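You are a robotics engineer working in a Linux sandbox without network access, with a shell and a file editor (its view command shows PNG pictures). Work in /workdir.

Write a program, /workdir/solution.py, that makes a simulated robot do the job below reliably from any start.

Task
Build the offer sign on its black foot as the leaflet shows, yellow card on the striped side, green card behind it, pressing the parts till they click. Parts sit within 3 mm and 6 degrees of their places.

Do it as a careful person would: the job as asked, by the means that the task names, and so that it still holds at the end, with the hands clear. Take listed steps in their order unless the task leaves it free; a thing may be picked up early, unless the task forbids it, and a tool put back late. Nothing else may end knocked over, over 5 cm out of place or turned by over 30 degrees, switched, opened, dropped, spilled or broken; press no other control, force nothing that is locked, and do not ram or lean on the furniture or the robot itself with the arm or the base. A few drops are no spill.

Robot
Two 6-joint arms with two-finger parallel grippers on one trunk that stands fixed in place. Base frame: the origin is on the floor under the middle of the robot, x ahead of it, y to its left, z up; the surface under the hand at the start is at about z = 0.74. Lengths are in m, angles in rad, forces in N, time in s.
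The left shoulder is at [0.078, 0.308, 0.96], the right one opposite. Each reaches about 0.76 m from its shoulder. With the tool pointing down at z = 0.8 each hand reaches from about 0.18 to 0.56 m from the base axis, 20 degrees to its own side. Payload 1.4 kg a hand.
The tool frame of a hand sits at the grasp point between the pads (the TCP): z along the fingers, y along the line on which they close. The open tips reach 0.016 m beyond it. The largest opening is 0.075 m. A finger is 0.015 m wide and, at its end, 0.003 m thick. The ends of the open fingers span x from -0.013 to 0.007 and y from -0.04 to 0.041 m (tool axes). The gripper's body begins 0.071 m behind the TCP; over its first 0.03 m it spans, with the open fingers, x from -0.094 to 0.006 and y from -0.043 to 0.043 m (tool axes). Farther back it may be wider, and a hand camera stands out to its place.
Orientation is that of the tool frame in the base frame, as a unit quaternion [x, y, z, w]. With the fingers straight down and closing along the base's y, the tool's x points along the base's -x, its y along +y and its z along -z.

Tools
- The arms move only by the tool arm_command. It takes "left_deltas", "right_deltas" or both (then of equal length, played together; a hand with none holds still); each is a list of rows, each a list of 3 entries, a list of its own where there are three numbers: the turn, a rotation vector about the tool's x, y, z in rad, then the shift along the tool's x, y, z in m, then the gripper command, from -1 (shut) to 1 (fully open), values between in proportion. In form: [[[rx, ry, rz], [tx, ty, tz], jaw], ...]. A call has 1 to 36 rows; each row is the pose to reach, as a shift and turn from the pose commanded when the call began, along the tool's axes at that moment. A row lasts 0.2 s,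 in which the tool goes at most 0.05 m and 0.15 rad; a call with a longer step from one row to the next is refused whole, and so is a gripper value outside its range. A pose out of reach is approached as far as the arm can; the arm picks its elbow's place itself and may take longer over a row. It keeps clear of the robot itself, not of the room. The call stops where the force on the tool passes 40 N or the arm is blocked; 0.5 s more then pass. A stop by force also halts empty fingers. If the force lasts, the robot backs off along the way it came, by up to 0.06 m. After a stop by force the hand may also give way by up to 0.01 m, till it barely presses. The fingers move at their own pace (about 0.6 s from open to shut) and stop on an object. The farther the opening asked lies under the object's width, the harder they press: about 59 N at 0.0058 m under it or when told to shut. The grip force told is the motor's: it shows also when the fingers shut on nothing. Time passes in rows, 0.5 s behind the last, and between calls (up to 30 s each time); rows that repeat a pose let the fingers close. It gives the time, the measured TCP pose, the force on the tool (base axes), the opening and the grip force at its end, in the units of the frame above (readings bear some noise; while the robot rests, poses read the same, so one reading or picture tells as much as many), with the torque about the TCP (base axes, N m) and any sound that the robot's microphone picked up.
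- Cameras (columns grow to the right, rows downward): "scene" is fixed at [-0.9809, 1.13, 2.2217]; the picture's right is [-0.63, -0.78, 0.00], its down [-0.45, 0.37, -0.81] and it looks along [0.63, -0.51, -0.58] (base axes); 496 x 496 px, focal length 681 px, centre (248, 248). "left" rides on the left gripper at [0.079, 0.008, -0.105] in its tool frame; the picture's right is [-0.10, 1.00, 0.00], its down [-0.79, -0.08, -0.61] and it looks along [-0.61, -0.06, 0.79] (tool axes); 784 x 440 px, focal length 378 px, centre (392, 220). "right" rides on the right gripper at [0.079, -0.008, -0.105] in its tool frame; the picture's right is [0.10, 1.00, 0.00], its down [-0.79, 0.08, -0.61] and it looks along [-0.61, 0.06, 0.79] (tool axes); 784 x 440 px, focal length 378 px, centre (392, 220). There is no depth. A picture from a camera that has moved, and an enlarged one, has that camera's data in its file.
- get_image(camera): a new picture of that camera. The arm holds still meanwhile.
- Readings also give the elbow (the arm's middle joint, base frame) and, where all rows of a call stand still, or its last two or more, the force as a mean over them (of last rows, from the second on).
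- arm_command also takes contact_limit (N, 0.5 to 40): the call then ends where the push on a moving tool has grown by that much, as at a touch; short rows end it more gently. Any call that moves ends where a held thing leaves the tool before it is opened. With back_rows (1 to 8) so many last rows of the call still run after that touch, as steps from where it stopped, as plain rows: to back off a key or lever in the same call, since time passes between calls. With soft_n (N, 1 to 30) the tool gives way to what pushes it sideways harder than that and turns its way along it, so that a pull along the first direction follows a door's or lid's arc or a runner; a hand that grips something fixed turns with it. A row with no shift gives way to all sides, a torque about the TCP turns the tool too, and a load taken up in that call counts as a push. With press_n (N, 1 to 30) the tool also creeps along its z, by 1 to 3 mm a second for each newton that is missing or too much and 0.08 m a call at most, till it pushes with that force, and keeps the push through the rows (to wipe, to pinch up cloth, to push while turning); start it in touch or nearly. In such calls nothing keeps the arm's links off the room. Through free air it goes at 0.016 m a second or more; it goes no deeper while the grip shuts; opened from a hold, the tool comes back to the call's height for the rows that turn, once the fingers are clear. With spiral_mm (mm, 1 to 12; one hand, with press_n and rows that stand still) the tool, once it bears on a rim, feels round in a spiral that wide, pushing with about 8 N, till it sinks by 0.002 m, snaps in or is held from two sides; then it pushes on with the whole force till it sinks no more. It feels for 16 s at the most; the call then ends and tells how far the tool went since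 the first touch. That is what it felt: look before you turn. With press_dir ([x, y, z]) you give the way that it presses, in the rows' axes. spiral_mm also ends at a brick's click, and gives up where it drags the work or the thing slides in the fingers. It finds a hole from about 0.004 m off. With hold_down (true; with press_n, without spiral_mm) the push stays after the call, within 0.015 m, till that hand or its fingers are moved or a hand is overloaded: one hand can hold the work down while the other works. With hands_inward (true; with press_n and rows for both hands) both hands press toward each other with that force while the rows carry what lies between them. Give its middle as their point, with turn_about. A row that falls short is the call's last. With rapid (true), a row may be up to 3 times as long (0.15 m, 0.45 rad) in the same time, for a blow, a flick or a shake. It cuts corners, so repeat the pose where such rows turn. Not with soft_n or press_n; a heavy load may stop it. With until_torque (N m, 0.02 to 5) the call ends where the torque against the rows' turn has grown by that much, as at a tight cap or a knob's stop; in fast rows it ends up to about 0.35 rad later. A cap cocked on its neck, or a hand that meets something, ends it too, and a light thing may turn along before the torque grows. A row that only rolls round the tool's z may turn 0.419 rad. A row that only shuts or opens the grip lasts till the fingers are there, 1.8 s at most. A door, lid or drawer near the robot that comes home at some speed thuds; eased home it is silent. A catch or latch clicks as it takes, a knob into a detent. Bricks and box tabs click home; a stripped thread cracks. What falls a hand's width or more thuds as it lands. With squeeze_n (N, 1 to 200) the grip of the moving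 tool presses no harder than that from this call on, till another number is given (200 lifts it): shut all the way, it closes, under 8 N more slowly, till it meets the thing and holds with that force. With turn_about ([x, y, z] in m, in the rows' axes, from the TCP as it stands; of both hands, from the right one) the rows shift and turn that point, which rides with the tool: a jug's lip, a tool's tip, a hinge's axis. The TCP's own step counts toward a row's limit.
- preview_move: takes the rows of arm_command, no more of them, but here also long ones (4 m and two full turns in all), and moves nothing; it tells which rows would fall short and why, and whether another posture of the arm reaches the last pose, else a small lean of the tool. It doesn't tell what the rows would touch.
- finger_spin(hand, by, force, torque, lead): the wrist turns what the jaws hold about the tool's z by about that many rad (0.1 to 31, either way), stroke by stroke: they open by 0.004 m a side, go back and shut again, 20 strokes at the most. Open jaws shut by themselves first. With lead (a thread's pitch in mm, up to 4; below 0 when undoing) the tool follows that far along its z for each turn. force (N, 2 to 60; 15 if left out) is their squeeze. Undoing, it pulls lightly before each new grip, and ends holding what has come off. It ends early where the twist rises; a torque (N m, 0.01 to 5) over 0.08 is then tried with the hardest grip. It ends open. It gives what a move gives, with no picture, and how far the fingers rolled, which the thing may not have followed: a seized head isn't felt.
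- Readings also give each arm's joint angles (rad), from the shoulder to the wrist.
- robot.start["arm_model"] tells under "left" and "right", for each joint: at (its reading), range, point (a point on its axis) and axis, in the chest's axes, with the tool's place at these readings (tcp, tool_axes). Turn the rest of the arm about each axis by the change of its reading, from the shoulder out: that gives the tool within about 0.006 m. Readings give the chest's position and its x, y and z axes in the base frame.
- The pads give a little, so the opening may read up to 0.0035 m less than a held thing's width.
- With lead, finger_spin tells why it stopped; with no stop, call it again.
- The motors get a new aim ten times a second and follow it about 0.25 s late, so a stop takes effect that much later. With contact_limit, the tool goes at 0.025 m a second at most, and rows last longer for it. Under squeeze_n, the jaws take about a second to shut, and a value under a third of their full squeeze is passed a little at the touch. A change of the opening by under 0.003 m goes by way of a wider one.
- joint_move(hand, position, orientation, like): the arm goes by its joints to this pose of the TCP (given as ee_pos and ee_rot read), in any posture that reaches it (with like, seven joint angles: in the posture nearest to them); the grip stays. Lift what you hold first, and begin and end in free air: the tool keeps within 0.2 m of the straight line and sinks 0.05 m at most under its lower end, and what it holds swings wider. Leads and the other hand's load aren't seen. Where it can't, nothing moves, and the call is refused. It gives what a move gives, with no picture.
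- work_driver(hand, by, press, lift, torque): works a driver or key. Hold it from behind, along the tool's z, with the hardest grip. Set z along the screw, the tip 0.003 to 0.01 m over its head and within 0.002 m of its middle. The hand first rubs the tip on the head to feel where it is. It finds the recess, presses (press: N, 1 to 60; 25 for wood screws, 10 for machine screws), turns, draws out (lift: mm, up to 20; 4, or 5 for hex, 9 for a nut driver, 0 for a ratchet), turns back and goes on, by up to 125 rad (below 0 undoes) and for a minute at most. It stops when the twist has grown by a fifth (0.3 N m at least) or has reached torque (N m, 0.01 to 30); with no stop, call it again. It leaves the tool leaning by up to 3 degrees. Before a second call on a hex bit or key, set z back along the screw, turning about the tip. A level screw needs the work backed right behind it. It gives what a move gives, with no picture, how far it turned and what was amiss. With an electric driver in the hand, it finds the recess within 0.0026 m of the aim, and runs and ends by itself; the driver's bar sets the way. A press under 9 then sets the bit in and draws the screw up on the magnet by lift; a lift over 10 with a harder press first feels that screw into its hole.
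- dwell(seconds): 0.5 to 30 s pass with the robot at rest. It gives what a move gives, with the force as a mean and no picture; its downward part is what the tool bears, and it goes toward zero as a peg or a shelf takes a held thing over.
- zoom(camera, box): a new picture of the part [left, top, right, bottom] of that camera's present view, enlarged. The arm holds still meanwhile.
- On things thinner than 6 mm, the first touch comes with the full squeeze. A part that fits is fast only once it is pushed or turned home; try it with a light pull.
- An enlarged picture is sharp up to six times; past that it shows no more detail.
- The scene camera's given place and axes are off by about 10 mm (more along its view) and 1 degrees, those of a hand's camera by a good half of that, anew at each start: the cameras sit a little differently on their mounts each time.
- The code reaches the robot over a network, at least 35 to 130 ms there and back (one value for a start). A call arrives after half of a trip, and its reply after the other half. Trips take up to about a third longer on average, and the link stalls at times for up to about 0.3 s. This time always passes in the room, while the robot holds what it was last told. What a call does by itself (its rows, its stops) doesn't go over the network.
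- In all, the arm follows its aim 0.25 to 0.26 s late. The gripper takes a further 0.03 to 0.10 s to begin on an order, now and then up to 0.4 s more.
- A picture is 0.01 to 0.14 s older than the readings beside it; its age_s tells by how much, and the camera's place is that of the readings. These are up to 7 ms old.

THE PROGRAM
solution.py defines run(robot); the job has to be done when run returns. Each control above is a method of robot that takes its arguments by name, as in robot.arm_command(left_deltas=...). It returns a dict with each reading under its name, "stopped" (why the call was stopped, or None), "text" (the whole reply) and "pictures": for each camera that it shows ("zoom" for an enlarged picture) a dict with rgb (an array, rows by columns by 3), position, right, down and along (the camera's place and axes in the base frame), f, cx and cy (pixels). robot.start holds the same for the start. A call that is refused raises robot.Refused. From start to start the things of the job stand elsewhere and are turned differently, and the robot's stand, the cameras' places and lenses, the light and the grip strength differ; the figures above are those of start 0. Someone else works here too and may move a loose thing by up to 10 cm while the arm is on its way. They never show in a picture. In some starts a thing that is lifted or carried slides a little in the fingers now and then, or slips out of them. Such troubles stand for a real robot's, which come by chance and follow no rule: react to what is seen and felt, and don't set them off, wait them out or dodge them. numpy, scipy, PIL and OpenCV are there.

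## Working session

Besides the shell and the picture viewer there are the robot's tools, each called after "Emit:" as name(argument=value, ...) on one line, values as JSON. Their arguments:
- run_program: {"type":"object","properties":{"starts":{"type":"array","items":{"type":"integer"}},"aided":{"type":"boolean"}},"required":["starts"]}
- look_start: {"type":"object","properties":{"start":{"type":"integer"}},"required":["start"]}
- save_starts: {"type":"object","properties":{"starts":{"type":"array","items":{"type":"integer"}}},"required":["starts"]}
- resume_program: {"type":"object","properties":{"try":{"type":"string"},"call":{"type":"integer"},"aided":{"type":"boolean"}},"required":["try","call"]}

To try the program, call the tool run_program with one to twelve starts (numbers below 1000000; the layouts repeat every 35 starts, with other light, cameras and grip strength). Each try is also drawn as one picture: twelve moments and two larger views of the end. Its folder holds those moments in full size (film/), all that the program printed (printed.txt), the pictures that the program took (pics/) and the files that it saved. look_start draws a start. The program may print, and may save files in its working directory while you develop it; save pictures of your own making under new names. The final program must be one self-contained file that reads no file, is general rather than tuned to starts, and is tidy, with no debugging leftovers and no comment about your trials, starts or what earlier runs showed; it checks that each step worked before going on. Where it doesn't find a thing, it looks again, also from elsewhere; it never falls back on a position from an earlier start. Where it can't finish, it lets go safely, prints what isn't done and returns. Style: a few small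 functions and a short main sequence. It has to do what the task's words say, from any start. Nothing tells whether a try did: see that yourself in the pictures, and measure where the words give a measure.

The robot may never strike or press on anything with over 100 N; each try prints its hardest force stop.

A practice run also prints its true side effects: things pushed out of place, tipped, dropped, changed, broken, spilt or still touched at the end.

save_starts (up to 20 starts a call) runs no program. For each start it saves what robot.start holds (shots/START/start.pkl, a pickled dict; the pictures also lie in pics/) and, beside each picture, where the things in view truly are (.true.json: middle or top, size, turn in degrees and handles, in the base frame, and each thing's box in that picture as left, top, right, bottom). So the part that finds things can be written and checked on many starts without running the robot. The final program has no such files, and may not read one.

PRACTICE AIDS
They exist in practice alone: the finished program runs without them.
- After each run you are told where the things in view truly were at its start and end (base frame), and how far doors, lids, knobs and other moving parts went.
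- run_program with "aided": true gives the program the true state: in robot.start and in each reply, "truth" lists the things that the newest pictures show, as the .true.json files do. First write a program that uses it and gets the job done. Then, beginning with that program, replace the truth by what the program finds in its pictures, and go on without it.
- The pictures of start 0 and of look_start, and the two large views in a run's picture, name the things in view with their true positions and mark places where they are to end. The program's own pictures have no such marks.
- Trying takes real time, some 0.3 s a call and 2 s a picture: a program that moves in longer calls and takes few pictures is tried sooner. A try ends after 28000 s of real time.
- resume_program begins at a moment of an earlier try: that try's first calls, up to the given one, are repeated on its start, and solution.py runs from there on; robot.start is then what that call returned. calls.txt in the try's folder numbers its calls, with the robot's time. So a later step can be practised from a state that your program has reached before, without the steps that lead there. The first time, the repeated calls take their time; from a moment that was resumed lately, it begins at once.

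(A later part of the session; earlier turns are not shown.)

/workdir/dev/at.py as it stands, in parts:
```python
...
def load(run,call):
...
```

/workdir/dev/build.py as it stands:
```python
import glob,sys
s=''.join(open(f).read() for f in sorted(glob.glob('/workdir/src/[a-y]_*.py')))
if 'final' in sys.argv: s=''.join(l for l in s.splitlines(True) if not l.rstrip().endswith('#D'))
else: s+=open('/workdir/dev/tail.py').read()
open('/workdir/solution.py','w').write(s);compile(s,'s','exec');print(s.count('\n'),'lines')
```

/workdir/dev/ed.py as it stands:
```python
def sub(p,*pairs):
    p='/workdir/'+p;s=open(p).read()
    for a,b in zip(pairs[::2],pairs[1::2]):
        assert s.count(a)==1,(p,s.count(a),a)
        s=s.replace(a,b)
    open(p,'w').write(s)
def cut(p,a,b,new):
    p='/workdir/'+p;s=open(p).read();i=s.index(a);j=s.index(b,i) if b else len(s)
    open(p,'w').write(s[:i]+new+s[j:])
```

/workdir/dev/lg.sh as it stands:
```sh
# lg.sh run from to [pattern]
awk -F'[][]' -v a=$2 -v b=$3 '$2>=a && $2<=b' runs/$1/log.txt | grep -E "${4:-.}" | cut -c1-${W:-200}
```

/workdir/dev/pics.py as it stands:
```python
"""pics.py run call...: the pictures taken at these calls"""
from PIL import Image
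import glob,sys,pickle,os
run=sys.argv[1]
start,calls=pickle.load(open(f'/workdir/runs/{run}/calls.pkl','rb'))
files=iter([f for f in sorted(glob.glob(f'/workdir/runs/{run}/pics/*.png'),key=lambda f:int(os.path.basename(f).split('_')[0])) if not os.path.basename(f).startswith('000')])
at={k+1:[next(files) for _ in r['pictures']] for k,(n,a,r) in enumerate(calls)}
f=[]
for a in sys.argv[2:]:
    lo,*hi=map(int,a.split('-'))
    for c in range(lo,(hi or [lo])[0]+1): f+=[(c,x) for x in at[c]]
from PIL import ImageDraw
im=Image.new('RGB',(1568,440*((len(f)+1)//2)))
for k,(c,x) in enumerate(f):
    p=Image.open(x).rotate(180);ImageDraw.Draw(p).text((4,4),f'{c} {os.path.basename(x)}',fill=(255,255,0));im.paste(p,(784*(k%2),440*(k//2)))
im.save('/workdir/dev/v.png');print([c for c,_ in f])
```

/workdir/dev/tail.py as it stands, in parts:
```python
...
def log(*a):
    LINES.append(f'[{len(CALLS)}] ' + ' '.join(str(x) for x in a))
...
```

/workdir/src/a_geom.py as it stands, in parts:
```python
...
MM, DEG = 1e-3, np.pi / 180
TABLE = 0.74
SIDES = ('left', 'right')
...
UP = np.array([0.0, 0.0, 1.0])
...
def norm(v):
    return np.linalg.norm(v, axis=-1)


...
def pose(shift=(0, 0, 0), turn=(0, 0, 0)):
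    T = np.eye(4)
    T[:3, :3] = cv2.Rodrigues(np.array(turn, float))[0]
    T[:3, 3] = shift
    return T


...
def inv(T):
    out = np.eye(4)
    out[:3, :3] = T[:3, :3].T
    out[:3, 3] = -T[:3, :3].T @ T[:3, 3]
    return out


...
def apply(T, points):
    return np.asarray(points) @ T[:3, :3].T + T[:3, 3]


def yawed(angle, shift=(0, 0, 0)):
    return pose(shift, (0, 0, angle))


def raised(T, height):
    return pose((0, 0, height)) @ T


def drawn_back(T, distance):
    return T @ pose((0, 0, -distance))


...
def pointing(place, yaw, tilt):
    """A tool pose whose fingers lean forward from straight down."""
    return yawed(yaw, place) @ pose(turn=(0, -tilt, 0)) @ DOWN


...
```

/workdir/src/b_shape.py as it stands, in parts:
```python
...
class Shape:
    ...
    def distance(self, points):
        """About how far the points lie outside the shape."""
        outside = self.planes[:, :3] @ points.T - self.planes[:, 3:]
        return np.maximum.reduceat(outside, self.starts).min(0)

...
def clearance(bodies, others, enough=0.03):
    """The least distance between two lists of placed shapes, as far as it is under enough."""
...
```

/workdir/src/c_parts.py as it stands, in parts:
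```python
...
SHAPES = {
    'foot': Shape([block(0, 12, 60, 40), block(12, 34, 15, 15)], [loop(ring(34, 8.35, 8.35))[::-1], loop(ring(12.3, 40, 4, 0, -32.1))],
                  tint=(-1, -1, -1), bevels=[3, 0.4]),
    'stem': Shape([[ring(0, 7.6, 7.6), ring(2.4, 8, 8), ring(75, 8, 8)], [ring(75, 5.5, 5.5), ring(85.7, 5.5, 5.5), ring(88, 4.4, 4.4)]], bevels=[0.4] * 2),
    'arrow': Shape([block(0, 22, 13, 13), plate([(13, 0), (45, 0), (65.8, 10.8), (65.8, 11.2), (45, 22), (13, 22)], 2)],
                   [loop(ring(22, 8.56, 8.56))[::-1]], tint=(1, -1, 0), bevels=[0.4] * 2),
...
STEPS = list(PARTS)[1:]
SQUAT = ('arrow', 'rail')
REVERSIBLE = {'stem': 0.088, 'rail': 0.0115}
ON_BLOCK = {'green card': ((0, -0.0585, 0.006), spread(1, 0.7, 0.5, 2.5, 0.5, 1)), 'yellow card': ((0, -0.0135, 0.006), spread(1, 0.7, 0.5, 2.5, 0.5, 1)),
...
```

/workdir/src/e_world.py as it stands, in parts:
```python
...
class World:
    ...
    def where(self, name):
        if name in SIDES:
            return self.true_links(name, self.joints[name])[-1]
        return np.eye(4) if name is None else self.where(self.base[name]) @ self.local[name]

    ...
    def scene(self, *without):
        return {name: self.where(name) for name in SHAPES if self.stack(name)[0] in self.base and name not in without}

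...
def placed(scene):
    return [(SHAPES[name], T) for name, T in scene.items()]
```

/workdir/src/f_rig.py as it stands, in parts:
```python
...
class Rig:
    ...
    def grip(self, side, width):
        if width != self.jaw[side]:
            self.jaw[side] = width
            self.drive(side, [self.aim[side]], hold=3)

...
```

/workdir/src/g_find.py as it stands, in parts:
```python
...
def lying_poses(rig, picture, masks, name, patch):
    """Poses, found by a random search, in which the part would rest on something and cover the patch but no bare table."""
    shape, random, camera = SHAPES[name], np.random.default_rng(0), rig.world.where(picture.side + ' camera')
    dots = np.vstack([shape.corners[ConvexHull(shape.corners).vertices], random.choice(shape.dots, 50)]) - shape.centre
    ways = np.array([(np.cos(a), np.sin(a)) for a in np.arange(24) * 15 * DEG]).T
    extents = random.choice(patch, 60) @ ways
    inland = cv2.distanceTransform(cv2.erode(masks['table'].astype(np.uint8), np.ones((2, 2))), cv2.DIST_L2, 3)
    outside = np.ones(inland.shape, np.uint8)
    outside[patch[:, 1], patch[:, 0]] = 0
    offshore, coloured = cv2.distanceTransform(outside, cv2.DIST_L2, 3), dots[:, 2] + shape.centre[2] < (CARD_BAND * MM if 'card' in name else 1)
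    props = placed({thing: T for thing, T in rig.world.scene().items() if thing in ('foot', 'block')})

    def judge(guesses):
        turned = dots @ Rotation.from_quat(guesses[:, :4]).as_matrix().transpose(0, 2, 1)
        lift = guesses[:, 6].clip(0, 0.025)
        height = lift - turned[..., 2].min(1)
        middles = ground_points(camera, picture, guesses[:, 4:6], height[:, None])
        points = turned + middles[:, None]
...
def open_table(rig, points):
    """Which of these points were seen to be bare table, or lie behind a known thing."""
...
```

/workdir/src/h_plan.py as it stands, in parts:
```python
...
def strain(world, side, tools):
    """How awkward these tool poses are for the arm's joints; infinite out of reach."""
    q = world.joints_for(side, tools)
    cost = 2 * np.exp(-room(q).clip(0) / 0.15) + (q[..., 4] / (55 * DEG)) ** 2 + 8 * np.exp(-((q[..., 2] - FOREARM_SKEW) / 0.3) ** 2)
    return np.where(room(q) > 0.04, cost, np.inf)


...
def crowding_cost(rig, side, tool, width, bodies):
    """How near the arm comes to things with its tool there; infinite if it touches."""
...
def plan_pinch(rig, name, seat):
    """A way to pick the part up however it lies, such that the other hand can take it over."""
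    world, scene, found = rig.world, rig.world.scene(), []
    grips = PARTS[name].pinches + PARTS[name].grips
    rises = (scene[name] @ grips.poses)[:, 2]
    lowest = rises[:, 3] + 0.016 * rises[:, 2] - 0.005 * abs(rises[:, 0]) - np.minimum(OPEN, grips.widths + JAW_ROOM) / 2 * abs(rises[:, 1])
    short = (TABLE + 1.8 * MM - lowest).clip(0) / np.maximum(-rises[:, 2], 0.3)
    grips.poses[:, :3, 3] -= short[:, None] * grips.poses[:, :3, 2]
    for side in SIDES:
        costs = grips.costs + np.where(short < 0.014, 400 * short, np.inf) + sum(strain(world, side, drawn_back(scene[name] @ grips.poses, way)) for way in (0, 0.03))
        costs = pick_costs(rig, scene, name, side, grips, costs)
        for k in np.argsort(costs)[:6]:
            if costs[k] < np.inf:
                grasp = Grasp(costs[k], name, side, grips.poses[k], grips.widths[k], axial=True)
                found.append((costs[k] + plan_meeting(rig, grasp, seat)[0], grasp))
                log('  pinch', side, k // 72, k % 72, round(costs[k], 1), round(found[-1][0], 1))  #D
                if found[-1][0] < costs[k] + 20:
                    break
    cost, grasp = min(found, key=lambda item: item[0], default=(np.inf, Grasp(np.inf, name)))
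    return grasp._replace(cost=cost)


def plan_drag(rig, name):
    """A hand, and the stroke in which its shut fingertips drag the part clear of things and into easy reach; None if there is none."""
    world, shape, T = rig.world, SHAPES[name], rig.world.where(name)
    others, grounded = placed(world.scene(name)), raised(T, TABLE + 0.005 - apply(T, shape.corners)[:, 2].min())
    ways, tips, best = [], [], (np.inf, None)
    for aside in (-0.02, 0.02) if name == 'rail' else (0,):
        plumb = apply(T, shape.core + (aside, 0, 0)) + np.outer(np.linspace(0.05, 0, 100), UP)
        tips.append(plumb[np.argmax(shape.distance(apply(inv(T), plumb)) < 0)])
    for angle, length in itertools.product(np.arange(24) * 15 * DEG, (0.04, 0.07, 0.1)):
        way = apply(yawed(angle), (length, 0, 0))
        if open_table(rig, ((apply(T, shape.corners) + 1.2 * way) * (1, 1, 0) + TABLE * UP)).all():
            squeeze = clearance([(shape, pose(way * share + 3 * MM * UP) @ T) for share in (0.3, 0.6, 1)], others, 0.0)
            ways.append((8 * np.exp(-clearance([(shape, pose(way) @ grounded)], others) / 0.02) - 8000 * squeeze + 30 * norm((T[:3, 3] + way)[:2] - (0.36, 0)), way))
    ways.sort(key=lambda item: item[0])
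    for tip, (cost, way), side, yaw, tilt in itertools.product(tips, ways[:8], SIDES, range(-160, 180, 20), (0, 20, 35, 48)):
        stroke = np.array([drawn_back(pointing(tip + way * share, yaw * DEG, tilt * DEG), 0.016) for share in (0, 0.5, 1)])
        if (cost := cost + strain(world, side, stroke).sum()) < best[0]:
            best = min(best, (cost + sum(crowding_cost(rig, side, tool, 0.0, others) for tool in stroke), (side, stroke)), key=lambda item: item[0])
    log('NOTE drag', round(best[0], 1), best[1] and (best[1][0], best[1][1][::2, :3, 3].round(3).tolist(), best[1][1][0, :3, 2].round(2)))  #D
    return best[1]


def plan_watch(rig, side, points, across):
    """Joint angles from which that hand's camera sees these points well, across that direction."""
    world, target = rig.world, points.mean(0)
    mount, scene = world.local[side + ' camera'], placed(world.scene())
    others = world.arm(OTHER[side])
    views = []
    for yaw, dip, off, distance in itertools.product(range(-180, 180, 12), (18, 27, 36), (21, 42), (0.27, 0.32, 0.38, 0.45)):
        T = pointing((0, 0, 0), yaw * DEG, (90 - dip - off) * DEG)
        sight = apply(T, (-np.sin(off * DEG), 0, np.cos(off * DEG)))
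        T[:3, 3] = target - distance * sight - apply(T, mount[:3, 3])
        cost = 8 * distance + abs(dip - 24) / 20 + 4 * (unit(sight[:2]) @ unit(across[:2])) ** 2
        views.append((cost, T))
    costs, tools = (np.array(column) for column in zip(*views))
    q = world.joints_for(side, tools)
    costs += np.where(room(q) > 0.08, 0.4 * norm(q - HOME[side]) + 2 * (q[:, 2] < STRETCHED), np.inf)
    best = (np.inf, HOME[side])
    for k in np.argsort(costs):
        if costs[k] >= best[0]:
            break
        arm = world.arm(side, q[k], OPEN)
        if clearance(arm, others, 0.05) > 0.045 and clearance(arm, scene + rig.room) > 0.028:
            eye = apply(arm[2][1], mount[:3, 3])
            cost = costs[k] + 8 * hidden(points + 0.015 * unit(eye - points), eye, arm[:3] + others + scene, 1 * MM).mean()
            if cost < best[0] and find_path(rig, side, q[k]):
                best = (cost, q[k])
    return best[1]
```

View /workdir/pics/cardfails.png

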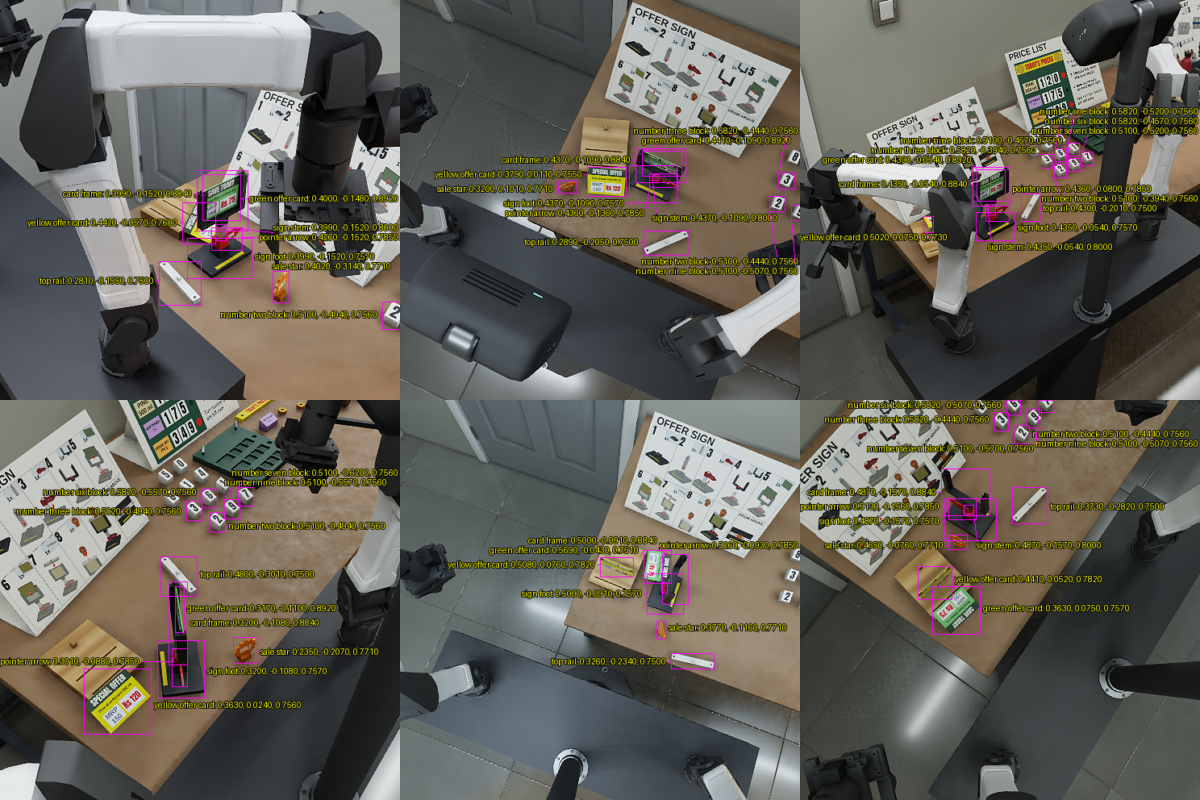

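```bash
cd /workdir && python3 - <<'E'
import pickle,numpy as np
np.set_printoptions(precision=3,suppress=True,linewidth=200)
for run,side,lo,hi in (('054_start101','right',323,338),('054_start96','right',215,230),('054_start100','left',228,243)):
    s,c=pickle.load(open(f'runs/{run}/calls.pkl','rb'))
    print(run)
    for k in range(lo,hi):
        n,a,r=c[k]
        if n=='arm_command':print(k+1,list(a)[0][:5],len(list(a.values())[0]),r[side+'_ee_pos'],r[side+'_contact_force'],r[side+'_gripper_width'])
        else:print(k+1,n)
E
python3 dev/pics.py 054_start101 326-329 337-341
```

```text
054_start101
324 right 4 [0.2508, -0.4398, 1.03] [0.4, 0.0, -0.3] 0.0
325 right 27 [0.3772, 0.0217, 0.8112] [-0.2, 0.5, 0.6] 0.0
326 zoom
327 right 7 [0.3807, 0.0198, 0.787] [-0.4, -0.1, 0.7] 0.0
328 right 23 [0.3065, -0.0277, 0.7628] [-0.1, 1.4, -0.9] 0.0
329 right 7 [0.3154, -0.0165, 0.7757] [0.3, -0.4, -0.3] 0.0
330 right 4 [0.3157, -0.0163, 0.7758] [0.2, 0.2, -0.9] 0.0057
331 right 4 [0.3166, -0.0153, 0.7768] [0.4, 0.3, 0.4] 0.0
332 right 4 [0.3167, -0.0151, 0.7769] [0.2, -0.1, -0.1] 0.0061
333 right 4 [0.3166, -0.0148, 0.777] [0.4, -0.7, 0.4] 0.0
334 right 6 [0.3162, -0.0165, 0.814] [-0.3, -0.6, -0.8] 0.0
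335 right 22 [0.2512, -0.4399, 1.0296] [-1.0, 1.0, -1.1] 0.0
336 right 4 [0.2512, -0.4405, 1.0305] [0.0, 0.9, -0.1] 0.075
337 right 13 [0.2689, -0.1393, 1.0397] [-1.6, -0.2, 0.5] 0.075
338 get_image
054_start96
216 right 4 [0.2508, -0.44, 1.0299] [-0.1, -0.2, 0.0] 0.0
217 right 26 [0.4258, 0.0049, 0.8066] [0.2, 1.0, -0.2] 0.0
218 zoom
219 right 7 [0.4281, 0.0037, 0.7848] [-0.6, 0.0, -0.1] 0.0
220 right 1 [0.4272, 0.0024, 0.7813] [-1.7, -0.9, 1.3] 0.0
221 right 18 [0.3736, -0.0219, 0.7554] [1.7, 1.6, -0.8] 0.0
222 right 10 [0.3865, -0.0081, 0.7737] [-0.8, -0.2, -1.6] 0.0
223 right 4 [0.3868, -0.0075, 0.7739] [0.0, -0.5, 0.4] 0.0059
224 right 4 [0.3867, -0.0073, 0.774] [0.5, 0.3, -0.2] 0.0
225 right 4 [0.3867, -0.0073, 0.774] [0.7, 0.9, -0.8] 0.0058
226 right 4 [0.387, -0.0072, 0.7742] [1.1, -0.7, -0.3] 0.0
227 right 6 [0.3879, -0.0085, 0.8107] [-0.1, 0.7, 0.0] 0.0
228 right 23 [0.2502, -0.4399, 1.0288] [0.7, 0.3, -1.0] 0.0
229 right 4 [0.2499, -0.4396, 1.0293] [-0.3, -0.3, 0.0] 0.0751
230 right 13 [0.2675, -0.1384, 1.0404] [-0.5, 0.4, -1.0] 0.0751
054_start100
229 left_ 4 [0.2503, 0.4402, 1.0289] [0.2, 0.5, 0.8] 0.0
230 left_ 25 [0.409, -0.0684, 0.817] [0.4, -1.0, 0.6] 0.0
231 zoom
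232 left_ 7 [0.412, -0.0678, 0.7945] [-0.6, 0.6, 1.0] 0.0
233 left_ 1 [0.4126, -0.0648, 0.7915] [-2.5, 3.1, 0.1] 0.0
234 left_ 23 [0.4605, -0.0714, 0.7837] [-4.7, 0.9, 3.1] 0.0
235 left_ 10 [0.4809, -0.0673, 0.788] [1.1, -1.7, 0.0] 0.0
236 left_ 4 [0.4835, -0.0684, 0.7929] [-0.7, -0.9, -0.4] 0.0057
237 left_ 4 [0.4839, -0.0678, 0.7928] [-0.6, 0.0, 0.0] 0.0
238 left_ 4 [0.4834, -0.0671, 0.7925] [-1.0, 0.7, -0.1] 0.0058
239 left_ 4 [0.4829, -0.066, 0.7883] [0.1, -1.8, 0.3] 0.0
240 left_ 11 [0.4829, -0.0645, 0.8236] [0.4, -0.7, 0.1] 0.0
241 left_ 28 [0.2497, 0.4393, 1.0293] [0.2, -0.9, 0.3] 0.0
242 left_ 4 [0.2493, 0.4391, 1.0294] [0.6, -0.2, -0.5] 0.0746
243 right 13 [0.2493, 0.4391, 1.0294] [-0.3, 0.1, 0.3] 0.0746
[326, 338, 339, 341]
```

View /workdir/dev/v.png

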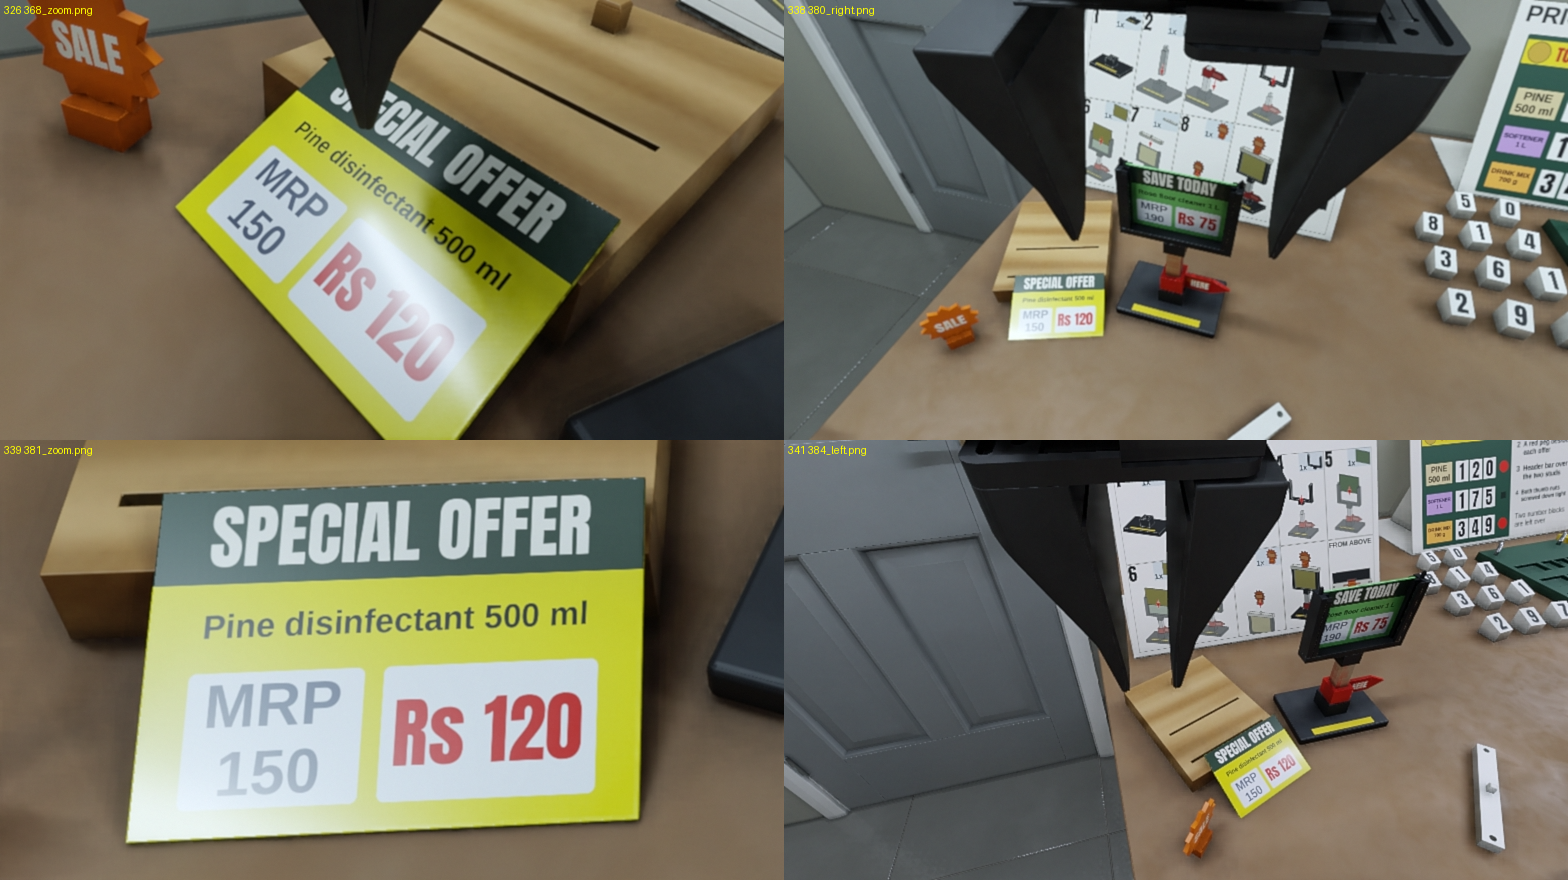

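```bash
cd /workdir && cat src/b_shape.py | sed -n 1,125p; cat dev/at.py; cat dev/plantest.py
```

```text
# ---------------------------------------------------------------- solid models

def ring(z, half_x, half_y, x=0.0, y=0.0):
    return [(x - half_x, y - half_y, z), (x + half_x, y - half_y, z), (x + half_x, y + half_y, z), (x - half_x, y + half_y, z)]


def circle(z, radius, x=0.0, count=12):
    return [(x + radius * np.cos(a), radius * np.sin(a), z) for a in np.arange(count) * 2 * np.pi / count]


def block(z0, z1, *outline):
    return [ring(z0, *outline), ring(z1, *outline)]


def loop(points):
    return points + points[:1]


def plate(outline, half):
    """An upright flat piece with this (x, z) outline."""
    return [[(x, y, z) for x, z in outline] for y in (-half, half)]


class Shape:
    """Convex solids, each a stack of rings in mm, with points along their edges and along flat marks.

    tint: the colours in which it outdoes its surroundings; bevels: each solid's edge radius;
    smooth: solids that show only their rims; inner: solids that are seen against the shape itself.
    """

    def __init__(self, solids, marks=(), tint=(0, 0, 0), bevels=(), smooth=(), inner=(), light=(0, 0, 1), step=0.5, trusted=None):
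        solids = [np.array(s, float) * MM for s in solids]
        self.tint, self.light, self.step = np.array(tint, float), np.array(light, float), step * MM
        planes, edges = [], []
        for k, rings in enumerate(solids):
            faces, lines = self.faces_and_edges(rings)
            planes.append(faces)
            edges += [line + (bevels[k] * MM if k < len(bevels) else 0.0, k in smooth, k in inner, False) for line in lines]
        for mark in marks:
            mark = np.array(mark, float) * MM
            normal = unit(np.cross(mark[1] - mark[0], mark[2] - mark[1]) * 1e6)
            edges += [(a, b, normal, normal, 0.0, False, False, True) for a, b in zip(mark, mark[1:])]
        self.planes = np.vstack(planes)
        self.starts = np.cumsum([0] + [len(p) for p in planes[:-1]])
        self.corners = np.vstack([s.reshape(-1, 3) for s in solids])
        self.centre = (self.corners.min(0) + self.corners.max(0)) / 2
        self.core = solids[0].mean((0, 1))
        self.radius = norm(self.corners - self.centre).max()
        self.sample(edges, trusted)

    @staticmethod
    def faces_and_edges(rings):
        middle, count = rings.mean((0, 1)), rings.shape[1]

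        def face(corners):
            centre = corners.mean(0)
            normal = unit(np.cross(corners - centre, np.roll(corners, -1, 0) - centre).sum(0) * 1e6)
            normal = normal * np.sign(normal @ (centre - middle))
            return np.r_[normal, normal @ centre]
        walls = [[face(np.array([a[i - 1], a[i], b[i], b[i - 1]])) for i in range(count)] for a, b in zip(rings, rings[1:])]
        layers = [[face(rings[0])] * count] + walls + [[face(rings[-1])] * count]
        lines = [(r[i - 1], r[i], layers[k][i][:3], layers[k + 1][i][:3]) for k, r in enumerate(rings) for i in range(count)]
        lines += [(rings[k, i - 1], rings[k + 1, i - 1], wall[i - 1][:3], wall[i][:3]) for k, wall in enumerate(walls) for i in range(count)]
        box = np.c_[np.r_[np.eye(3), -np.eye(3)], np.r_[rings.max((0, 1)), -rings.min((0, 1))]]
        return np.unique(np.vstack([layers[0][0], layers[-1][0], *sum(walls, []), box]).round(8) + 0.0, axis=0), lines

    def sample(self, edges, trusted):
        """Points along the edges that show, for fitting, and sparser dots along all of them, for clearance."""
        a, b, *traits = (np.array(column) for column in zip(*edges))
        counts = np.maximum(1, (norm(b - a) / self.step).astype(int))
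        edge = np.repeat(np.arange(len(edges)), counts)
        points = a[edge] + (b - a)[edge] * np.concatenate([(np.arange(n) + 0.5) / n for n in counts])[:, None]
        along, n1, n2, bevel, smooth, inner, mark = (v[edge] for v in [unit(b - a)] + traits)
        keep = self.distance(points) > -0.05 * MM
        for own, other in ((n1, n2), (n2, n1)):
            beyond = points + 0.4 * MM * unit(other - own * np.sum(own * other, 1, keepdims=True))
            keep &= mark | (self.distance(beyond - 0.1 * MM * own) >= 0) | (self.distance(beyond + 0.1 * MM * own) <= 0)
        self.dots = np.vstack([np.unique(self.corners, axis=0), points[keep & ~mark][::12]])
        if trusted:
            keep &= trusted(points / MM, along)
        self.points, self.along, self.n1, self.n2, self.bevel, self.smooth, self.inner, self.mark = (
            v[keep] for v in (points, along, n1, n2, bevel, smooth, inner, mark))

    def distance(self, points):
        """About how far the points lie outside the shape."""
        outside = self.planes[:, :3] @ points.T - self.planes[:, 3:]
        return np.maximum.reduceat(outside, self.starts).min(0)

    def hides(self, points, eye, grow):
        """Whether the shape, grown by a margin, lies between each point and the eye."""
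        near = points @ self.planes[:, :3].T - self.planes[:, 3] - grow
        far = self.planes[:, :3] @ eye - self.planes[:, 3] - grow
        with np.errstate(divide='ignore', invalid='ignore'):
            cross = near / (near - far)
        enter = np.where(near > 0, np.where(far > 0, 2.0, cross), 0.0)
        leave = np.where((near <= 0) & (far > 0), cross, 1.0)
        return (np.maximum.reduceat(enter, self.starts, axis=1) < np.minimum.reduceat(leave, self.starts, axis=1)).any(1)


def clearance(bodies, others, enough=0.03):
    """The least distance between two lists of placed shapes, as far as it is under enough."""
    centres = np.array([apply(T, shape.centre) for shape, T in bodies])
    radii = np.array([shape.radius for shape, _ in bodies])
    for other, place in others:
        back = inv(place)
        for k in np.flatnonzero(other.distance(apply(back, centres)) - radii < enough):
            shape, T = bodies[k][0], back @ bodies[k][1]
            enough = min(enough, other.distance(apply(T, shape.dots)).min(), shape.distance(apply(inv(T), other.dots)).min())
    return enough


def hidden(points, eye, bodies, grow):
    """Whether one of the placed shapes lies between each point and the eye."""
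    covered = np.zeros(len(points), bool)
    sight = points - eye
    for shape, T in bodies:
        centre = apply(T, shape.centre) - eye
        nearest = sight * np.clip(sight @ centre / np.sum(sight * sight, 1), 0, 1)[:, None]
        close = ~covered & (norm(nearest - centre) < shape.radius + 2 * grow)
        if close.any():
            back = inv(T)
            covered[close] = shape.hides(apply(back, points[close] - (2 * grow + 0.5 * MM) * unit(sight[close])), apply(back, eye), grow)
    return covered


"""at.py run call: pickles the rig's state at that call to /tmp/rig_<run>_<call>.pkl; load(run, call) gives (module dict, rig) on the current build"""
import sys,os,pickle,subprocess,numpy as np
def load(run,call):
    G={'KEEP':1,'__name__':'x'};exec(compile(open('/workdir/solution.py').read(),'solution.py','exec'),G)
    f=f'/tmp/rig_{run}_{call}.pkl'
    if not os.path.exists(f):subprocess.run(['python3','/workdir/dev/at.py',run,str(call)])
    st=pickle.load(open(f,'rb'));rig=G['Rig'].__new__(G['Rig']);rig.world=G['World']();vars(rig.world).update(st.pop('world'))
    rig.room=[(G['TABLE_TOP'],np.eye(4)),(G['TRUNK'],np.eye(4)),(G['LEAFLET'],st.pop('leaflet'))]
    views=st.pop('views');rig.views=[]
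    for p,m,q in views:
        P=G['Picture'].__new__(G['Picture']);vars(P).update(p);rig.views.append((P,m,q))
    rig.tried=[G['Grasp'](*t) for t in st.pop('tried')];h=st.pop('holding');rig.holding=h and G['Grasp'](*h);vars(rig).update(st)
    rig.world.swing={s:q[0] for s,q in rig.world.joints.items()}
    return G,rig
if __name__=='__main__':
    run,call=sys.argv[1:3];sys.argv=['x','/workdir/runs/'+run,call]
    exec(open('/workdir/dev/replay.py').read().split("open('/tmp/replay.txt'")[0])
    r=G['RIG']
    pickle.dump(dict(world=vars(r.world),aim=r.aim,jaw=r.jaw,axial=r.axial,catches=r.catches,leaflet=r.room[2][1],last_seen=r.last_seen,tried=[tuple(g) for g in r.tried],holding=r.holding and tuple(r.holding),
      views=[(vars(p),m,q) for p,m,q in r.views]),open(f'/tmp/rig_{run}_{call}.pkl','wb'))
exec(open('dev/lib.py').read())
import json
log=lambda *a:None
show=log
def open_table(rig,p): return (p[:,0]>rig.edge)&(p[:,1]<rig.left)
class Fake:pass
def mkrig(s):
    T={}
    for f in [f'shots/{s}/pics/000_{c}.true.json' for c in('scene','left','right')]:
        for t in json.load(open(f))['things']:
            if t['name'] in NAMES:T[NAMES[t['name']]]=truth_pose(t)
    r=Fake();r.start=pickle.load(open(f'shots/{s}/start.pkl','rb'));rig=Rig(r)
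    if 'block' not in T:T['block']=T['frame']@pose((0,-.05,-.024))
    if 'rail' not in T:T['rail']=yawed(1.57,(.22,.05,.74))
    for n,t in T.items():rig.world.put(n,None,t,ON_TABLE)
    C=np.vstack([apply(t,SHAPES[n].corners) for n,t in T.items()]);rig.edge=C[:,0].min()-.03;rig.left=C[:,1].max()+.03
    rig.room.append((LEAFLET,pose((C[:,0].max()+.02,0,0))))
    return rig
if __name__=='__main__':
  for s in map(int,sys.argv[1:]) if sys.argv[1:] else range(35):
    rig=mkrig(s);t0=time.time();m=plan_foot(rig);W=rig.world;t1=time.time()-t0;o=f'{s} {t1:.0f}s '
    if m: o+=f'{m.side[0]}{m.cost:.0f} {norm(m.goal[:2,3]-W.where("foot")[:2,3]):.2f}->{m.goal[0,3]:.2f},{m.goal[1,3]:.2f},{np.arctan2(m.goal[1,0],m.goal[0,0])/DEG:.0f} ';W.local['foot']=m.goal
    else:o+='stay '
    for n in STEPS:
        seat=seat_on(W.where('foot'),n);g=plan_grasp(rig,W.scene(),n,seat)
        if g.cost>30:
            m=plan_shift(rig,n,seat);o+=f'*{n}({m and round(m.cost)}) '
        else:o+=f'{n[:3]}:{g.side[0]}{np.arctan2(-g.grip[2,0],-g.grip[2,2])/DEG:.0f}'+(f'@{g.grip[0,3]*1e3:.0f}' if g.grip[0,3] else '')+'D'*int(n=='arrow' and g.width>.03)+f'({g.cost:.0f}) '
        W.local[n]=seat
    print(o,flush=True)
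```

```bash
cd /workdir && PYTHONPATH=dev:$PYTHONPATH python3 - <<'E'
from ed import *
sub('src/h_plan.py',
"""    grips.poses[:, :3, 3] -= short[:, None] * grips.poses[:, :3, 2]
""",
"""    grips.poses[:, :3, 3] -= short[:, None] * grips.poses[:, :3, 2]
    bites = short < np.where(abs(rises[:, 1]) < 0.1, 0.014, 0.007)
""",
"np.where(short < 0.014, 400 * short, np.inf)","np.where(bites, 400 * short, np.inf)")
cut('src/h_plan.py','def plan_drag(rig, name):','def plan_watch',
'''def touch_points(name, T):
    """Where fingertips come down on the part to drag it: beside the rail's peg, and near the raised edge of a card that leans."""
    shape, heights = SHAPES[name], apply(T, SHAPES[name].dots)[:, 2]
    uphill = shape.dots[heights > heights.max() - 0.005].mean(0) - shape.core
    for aside in [0.8 * uphill] if name in CARDS else [(-0.02, 0, 0), (0.02, 0, 0)] if name == 'rail' else [0]:
        plumb = apply(T, shape.core + aside) + np.outer(np.linspace(0.05, 0, 100), UP)
        yield plumb[np.argmax(shape.distance(apply(inv(T), plumb)) < 0)]


def drag_line(name, tip, way, others):
    """The way of the fingertips; with a card they go down to the table once they are clear of what it lay on."""
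    line = tip + np.outer(np.linspace(0, 1, 5), way)
    low = line * (1, 1, 0) + (TABLE + 0.002) * UP
    clear = np.min([other.distance(apply(inv(T), low)) for other, T in others], 0) > 0.015
    return np.vstack([tip, np.where(clear[:, None] & (name in CARDS), low, line)[1:]])


def plan_drag(rig, name):
    """A hand, and the stroke in which its shut fingertips drag the part clear of things and into easy reach; None if there is none."""
    world, shape, T = rig.world, SHAPES[name], rig.world.where(name)
    others, grounded = placed(world.scene(name)), raised(T, TABLE + 0.005 - apply(T, shape.corners)[:, 2].min())
    ways, best = [], (np.inf, None)
    for angle, length in itertools.product(np.arange(24) * 15 * DEG, (0.04, 0.07, 0.1)):
        way = apply(yawed(angle), (length, 0, 0))
        if open_table(rig, ((apply(T, shape.corners) + 1.2 * way) * (1, 1, 0) + TABLE * UP)).all():
            squeeze = clearance([(shape, pose(way * share + 3 * MM * UP) @ T) for share in (0.3, 0.6, 1)], others, 0.0)
            ways.append((8 * np.exp(-clearance([(shape, pose(way) @ grounded)], others) / 0.02) - 8000 * squeeze + 30 * norm((T[:3, 3] + way)[:2] - (0.36, 0)), way))
    lines = [(cost, drag_line(name, tip, way, others)) for tip in touch_points(name, T) for cost, way in sorted(ways, key=lambda item: item[0])[:12]]
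    for (cost, line), side, yaw, tilt in itertools.product(lines, SIDES, range(-160, 180, 20), (0, 20, 35, 48)):
        stroke = np.array([drawn_back(pointing(tip, yaw * DEG, tilt * DEG), 0.016) for tip in line])
        if (cost := cost + strain(world, side, stroke[::2]).sum()) < best[0]:
            best = min(best, (cost + sum(crowding_cost(rig, side, tool, 0.0, others) for tool in stroke[::2]), (side, stroke)), key=lambda item: item[0])
    log('NOTE drag', round(best[0], 1), best[1] and (best[1][0], best[1][1][::4, :3, 3].round(3).tolist(), best[1][1][0, :3, 2].round(2)))  #D
    return best[1]


''')
sub('src/c_parts.py',"SQUAT = ('arrow', 'rail')\n","CARDS, SQUAT = ('green card', 'yellow card'), ('arrow', 'rail')\n")
sub('src/g_find.py',"if 'card' in name else 1","if name in CARDS else 1")
E
grep -n "'card'" src/*.py; cat dev/replay.py; ls /tmp/rig_* | head -30
```

```text
"""replay.py run [call ...]: replays a run's replies through its own solution.py (or NEW=1: the current one) and draws the fits at these calls"""
import sys,os,pickle,glob,numpy as np,cv2
from PIL import Image
run_dir=sys.argv[1];G={'KEEP':1,'__name__':'x'}
exec(compile(open('/workdir/solution.py' if os.environ.get('NEW') else run_dir+'/solution.py').read(),'solution.py','exec'),G)
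start,calls=pickle.load(open(run_dir+'/calls.pkl','rb'));want=[int(a) for a in sys.argv[2:]]
files=iter([f for f in sorted(glob.glob(run_dir+'/pics/*.png'),key=lambda f:int(os.path.basename(f).split('_')[0])) if not os.path.basename(f).startswith('000')])
class End(BaseException):pass
class R:
    Refused=KeyError
    def __init__(s):s.start=start;s.k=0
    def __getattr__(s,name):
        def call(**k):
            if s.k>=len(calls) or (want and s.k>=max(want)):raise End
            n,a,r=calls[s.k];s.k+=1
            if (n=='arm_command')!=(name=='arm_command'):print('diverged at',s.k,n,name);raise End
            r=dict(r);r['pictures']={c:dict(p,rgb=np.array(Image.open(next(files)).convert('RGB'))) for c,p in r['pictures'].items()}
            if n!=name: r['pictures']={'zoom' if name=='zoom' else k['camera']:list(r['pictures'].values())[0]}
            return r
        return call
class Keep(G['Rig']):
    def __init__(s,r):G['RIG']=s;super().__init__(r)
G['Rig']=Keep
try:G['run'](R())
except End:pass
open('/tmp/replay.txt','w').write('\n'.join(G['LINES'])+'\n')
I=[]
for c in want:
    S=[s for s in G['SHOWN'] if s[0]==c]
    if not S:continue
    im=(255*(S[0][1].rgb/255)**.7).astype(np.uint8).copy()
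    for _,_,n,px,q in S:
        for p in px:cv2.circle(im,tuple(np.round(p*16).astype(int)),10,(0,255,255) if q>.52 else (255,0,255),-1,cv2.LINE_AA,4)
    im=np.ascontiguousarray(im[::-1,::-1]);cv2.putText(im,f'{c} '+' '.join(f'{s[2][:5]} {s[4]:.2f}' for s in S),(4,14),0,.45,(255,255,0));I.append(im)
if I:
    I+=[I[0]*0]*(len(I)%2);Image.fromarray(np.vstack([np.hstack(I[k:k+2]) for k in range(0,len(I),2)])).save('/workdir/dev/v.png')
/tmp/rig_045_start128_52.pkl
/tmp/rig_045_start138_17.pkl
/tmp/rig_045_start138_244.pkl
/tmp/rig_045_start138_245.pkl
/tmp/rig_047_start128_50.pkl
/tmp/rig_048_start118_48.pkl
/tmp/rig_048_start163_51.pkl
/tmp/rig_050_start50_342.pkl
/tmp/rig_050_start56_89.pkl
/tmp/rig_050_start59_169.pkl
/tmp/rig_050_start61_501.pkl
/tmp/rig_054_start120_377.pkl
```

```bash
cd /workdir && python3 dev/build.py && (for a in "100 228" "101 220" "77 240" "83 249"; do set -- $a; python3 dev/at.py 054_start$1 $2; done & for a in "94 239" "96 215" "99 193" "101 323"; do set -- $a; python3 dev/at.py 054_start$1 $2; done; wait); ls /tmp/rig_054*
```

```text
1994 lines
/tmp/rig_054_start100_228.pkl
/tmp/rig_054_start101_220.pkl
/tmp/rig_054_start101_323.pkl
/tmp/rig_054_start120_377.pkl
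/tmp/rig_054_start77_240.pkl
/tmp/rig_054_start83_249.pkl
/tmp/rig_054_start94_239.pkl
/tmp/rig_054_start96_215.pkl
/tmp/rig_054_start99_193.pkl
```

```bash
cd /workdir && cat > dev/cardplan.py <<'E'
from at import *
import time
np.set_printoptions(precision=3,suppress=True,linewidth=200)
for a in sys.argv[1:]:
    r,c=a.split('@');G,rig=load(r if '_' in r else '054_start'+r,int(c));W=rig.world
    name=next(n for n in G['CARDS'] if n in W.base and W.base[n] is None)
    T=W.where(name);rig.tried=[g for g in rig.tried if g.name!=name]
    print(a,name,'centre',G['apply'](T,G['SHAPES'][name].centre),'normal',T[:3,1],'z',G['apply'](T,G['SHAPES'][name].corners)[::2,2],'foot',W.where('foot')[:2,3],'block',W.where('block')[:2,3])
    t=time.time();g=G['best_grasp'](rig,name);print('  grasp',round(g.cost,1),g.side,g.width,g.grip is not None and g.grip[:3,3],round(time.time()-t))
    t=time.time();p=G['plan_drag'](rig,name);print('  ',G['LINES'][-1],round(time.time()-t))
E
PYTHONPATH=dev:$PYTHONPATH python3 dev/cardplan.py 100@228 101@220 101@323 77@240 83@249 94@239 96@215 99@193; W=160 sh dev/lg.sh 054_start77 215 246 'patch|close|STEP|fit.*yellow|TROUBLE' | head -30
```

```text
100@228 yellow card centre [ 0.422 -0.052  0.762] normal [-0.031  0.347 -0.937] z [0.741 0.77  0.755 0.784] foot [ 0.4   -0.149] block [0.444 0.022]
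  grasp inf None None False 0
   [0] NOTE drag 11.4 ('left', [[0.413, -0.004, 0.794], [0.452, 0.006, 0.794]], array([ 0.26, -0.22, -0.94])) 1
101@220 yellow card centre [0.477 0.067 0.771] normal [-0.192 -0.085  0.978] z [0.761 0.765 0.777 0.78 ] foot [ 0.431 -0.107] block [0.463 0.06 ]
  grasp inf None None False 0
   [0] NOTE drag 12.2 ('left', [[0.496, 0.079, 0.792], [0.409, 0.029, 0.792]], array([ 0.34,  0.  , -0.94])) 1
101@323 yellow card centre [0.375 0.017 0.759] normal [ 0.399  0.163 -0.902] z [0.745 0.741 0.776 0.772] foot [ 0.431 -0.108] block [0.464 0.059]
  grasp inf None None False 0
   [0] NOTE drag 6.2 ('right', [[0.4, 0.025, 0.788], [0.304, -0.001, 0.758]], array([ 0.,  0., -1.])) 6
77@240 yellow card centre [0.492 0.091 0.781] normal [-0.359  0.422 -0.833] z [0.781 0.814 0.748 0.781] foot [ 0.429 -0.046] block [0.469 0.117]
  grasp 7.2 left 0.002 [0.007 0.    0.003] 2
   [0] NOTE drag 14.4 ('left', [[0.448, 0.116, 0.821], [0.519, 0.046, 0.821]], array([ 0.44, -0.37, -0.82])) 1
83@249 yellow card centre [ 0.48  -0.01   0.782] normal [-0.327 -0.05   0.944] z [0.766 0.774 0.79  0.798] foot [ 0.308 -0.106] block [ 0.468 -0.01 ]
  grasp inf None None False 0
   [0] NOTE drag 9.6 ('left', [[0.5, 0.015, 0.806], [0.403, -0.011, 0.806]], array([ 0.44, -0.37, -0.82])) 1
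[215] TROUBLE yellow card dropped
[218]   patch foot 24 [ 0.397 -0.017  0.74 ] (np.float64(0.7), 0.87)
[218]   patch foot 24 [ 0.697 -0.16   0.74 ] None
[218]   patch foot 24 [0.49  0.074 0.74 ] (np.float64(0.43), 0.63)
[218]   patch foot 125 [ 0.338 -0.136  0.739] (np.float64(0.7), 0.88)
[219]   close foot 45 (np.float64(0.74), 0.88)
[219]   patch yellow card 40 [0.454 0.099 0.827] (np.float64(0.52), 0.61)
[219]   patch yellow card 1 [ 0.424 -0.046  0.855] None
[219]   patch yellow card 1 [0.456 0.12  0.746] None
[220]   close yellow card 40 (np.float64(0.28), 0.84)
[222]   patch yellow card 40 [0.453 0.061 0.799] (np.float64(0.68), 0.76)
[222]   patch yellow card 40 [0.469 0.13  0.802] (np.float64(0.57), 0.61)
[222]   patch yellow card 1 [ 0.424 -0.046  0.855] None
[222]   patch yellow card 1 [0.456 0.12  0.746] (np.float64(0.48), 0.7)
[223]   close yellow card 40 (np.float64(0.29), 0.68)
[224]   close yellow card 40 (np.float64(0.42), 0.63)
[225]   close yellow card 1 None
[227]   patch yellow card 1 [ 0.424 -0.046  0.855] None
[227]   patch yellow card 1 [0.456 0.12  0.746] None
[229]   patch yellow card 40 [0.464 0.056 0.777] (np.float64(0.49), 0.74)
[229]   patch yellow card 1 [ 0.424 -0.046  0.855] None
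[229]   patch yellow card 1 [0.456 0.12  0.746] None
[230]   close yellow card 40 (np.float64(0.42), 0.89)
[232]   patch yellow card 40 [0.458 0.08  0.81 ] (np.float64(0.66), 0.69)
[232]   patch yellow card 1 [ 0.424 -0.046  0.855] None
[232]   patch yellow card 1 [0.456 0.119 0.746] (np.float64(0.48), 0.78)
[233]   close yellow card 40 (np.float64(0.62), 0.68)
[234]   close yellow card 1 None
[234]     fit r f1846 yellow card q0.62 sh0.68 n270 su0 e1.40
[238]     fit l f2243 yellow card q0.21 sh0.68 n325 su17 e1.39Traceback (most recent call last):
  File "/workdir/dev/cardplan.py", line 6, in <module>
    name=next(n for n in G['CARDS'] if n in W.base and W.base[n] is None)
StopIteration
```

```bash
cd /workdir && PYTHONPATH=dev:$PYTHONPATH python3 dev/cardplan.py 96@215 99@193; python3 dev/pics.py 054_start77 218-220 222-223 233 238
```

```text
96@215 green card centre [0.423 0.011 0.764] normal [-0.412  0.069  0.909] z [0.751 0.748 0.781 0.778] foot [ 0.53  -0.187] block [0.531 0.022]
  grasp inf None None False 0
   [0] NOTE drag 3.3 ('left', [[0.449, 0.001, 0.793], [0.381, -0.018, 0.758]], array([-0., -0., -1.])) 1
99@193 green card centre [0.364 0.081 0.759] normal [ 0.466 -0.095 -0.88 ] z [0.777 0.775 0.743 0.74 ] foot [ 0.484 -0.156] block [0.453 0.05 ]
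  grasp inf None None False 0
   [0] NOTE drag 3.5 ('left', [[0.389, 0.075, 0.789], [0.318, 0.005, 0.758]], array([-0., -0., -1.])) 1
[218, 219, 220, 222, 223, 233, 238]
```

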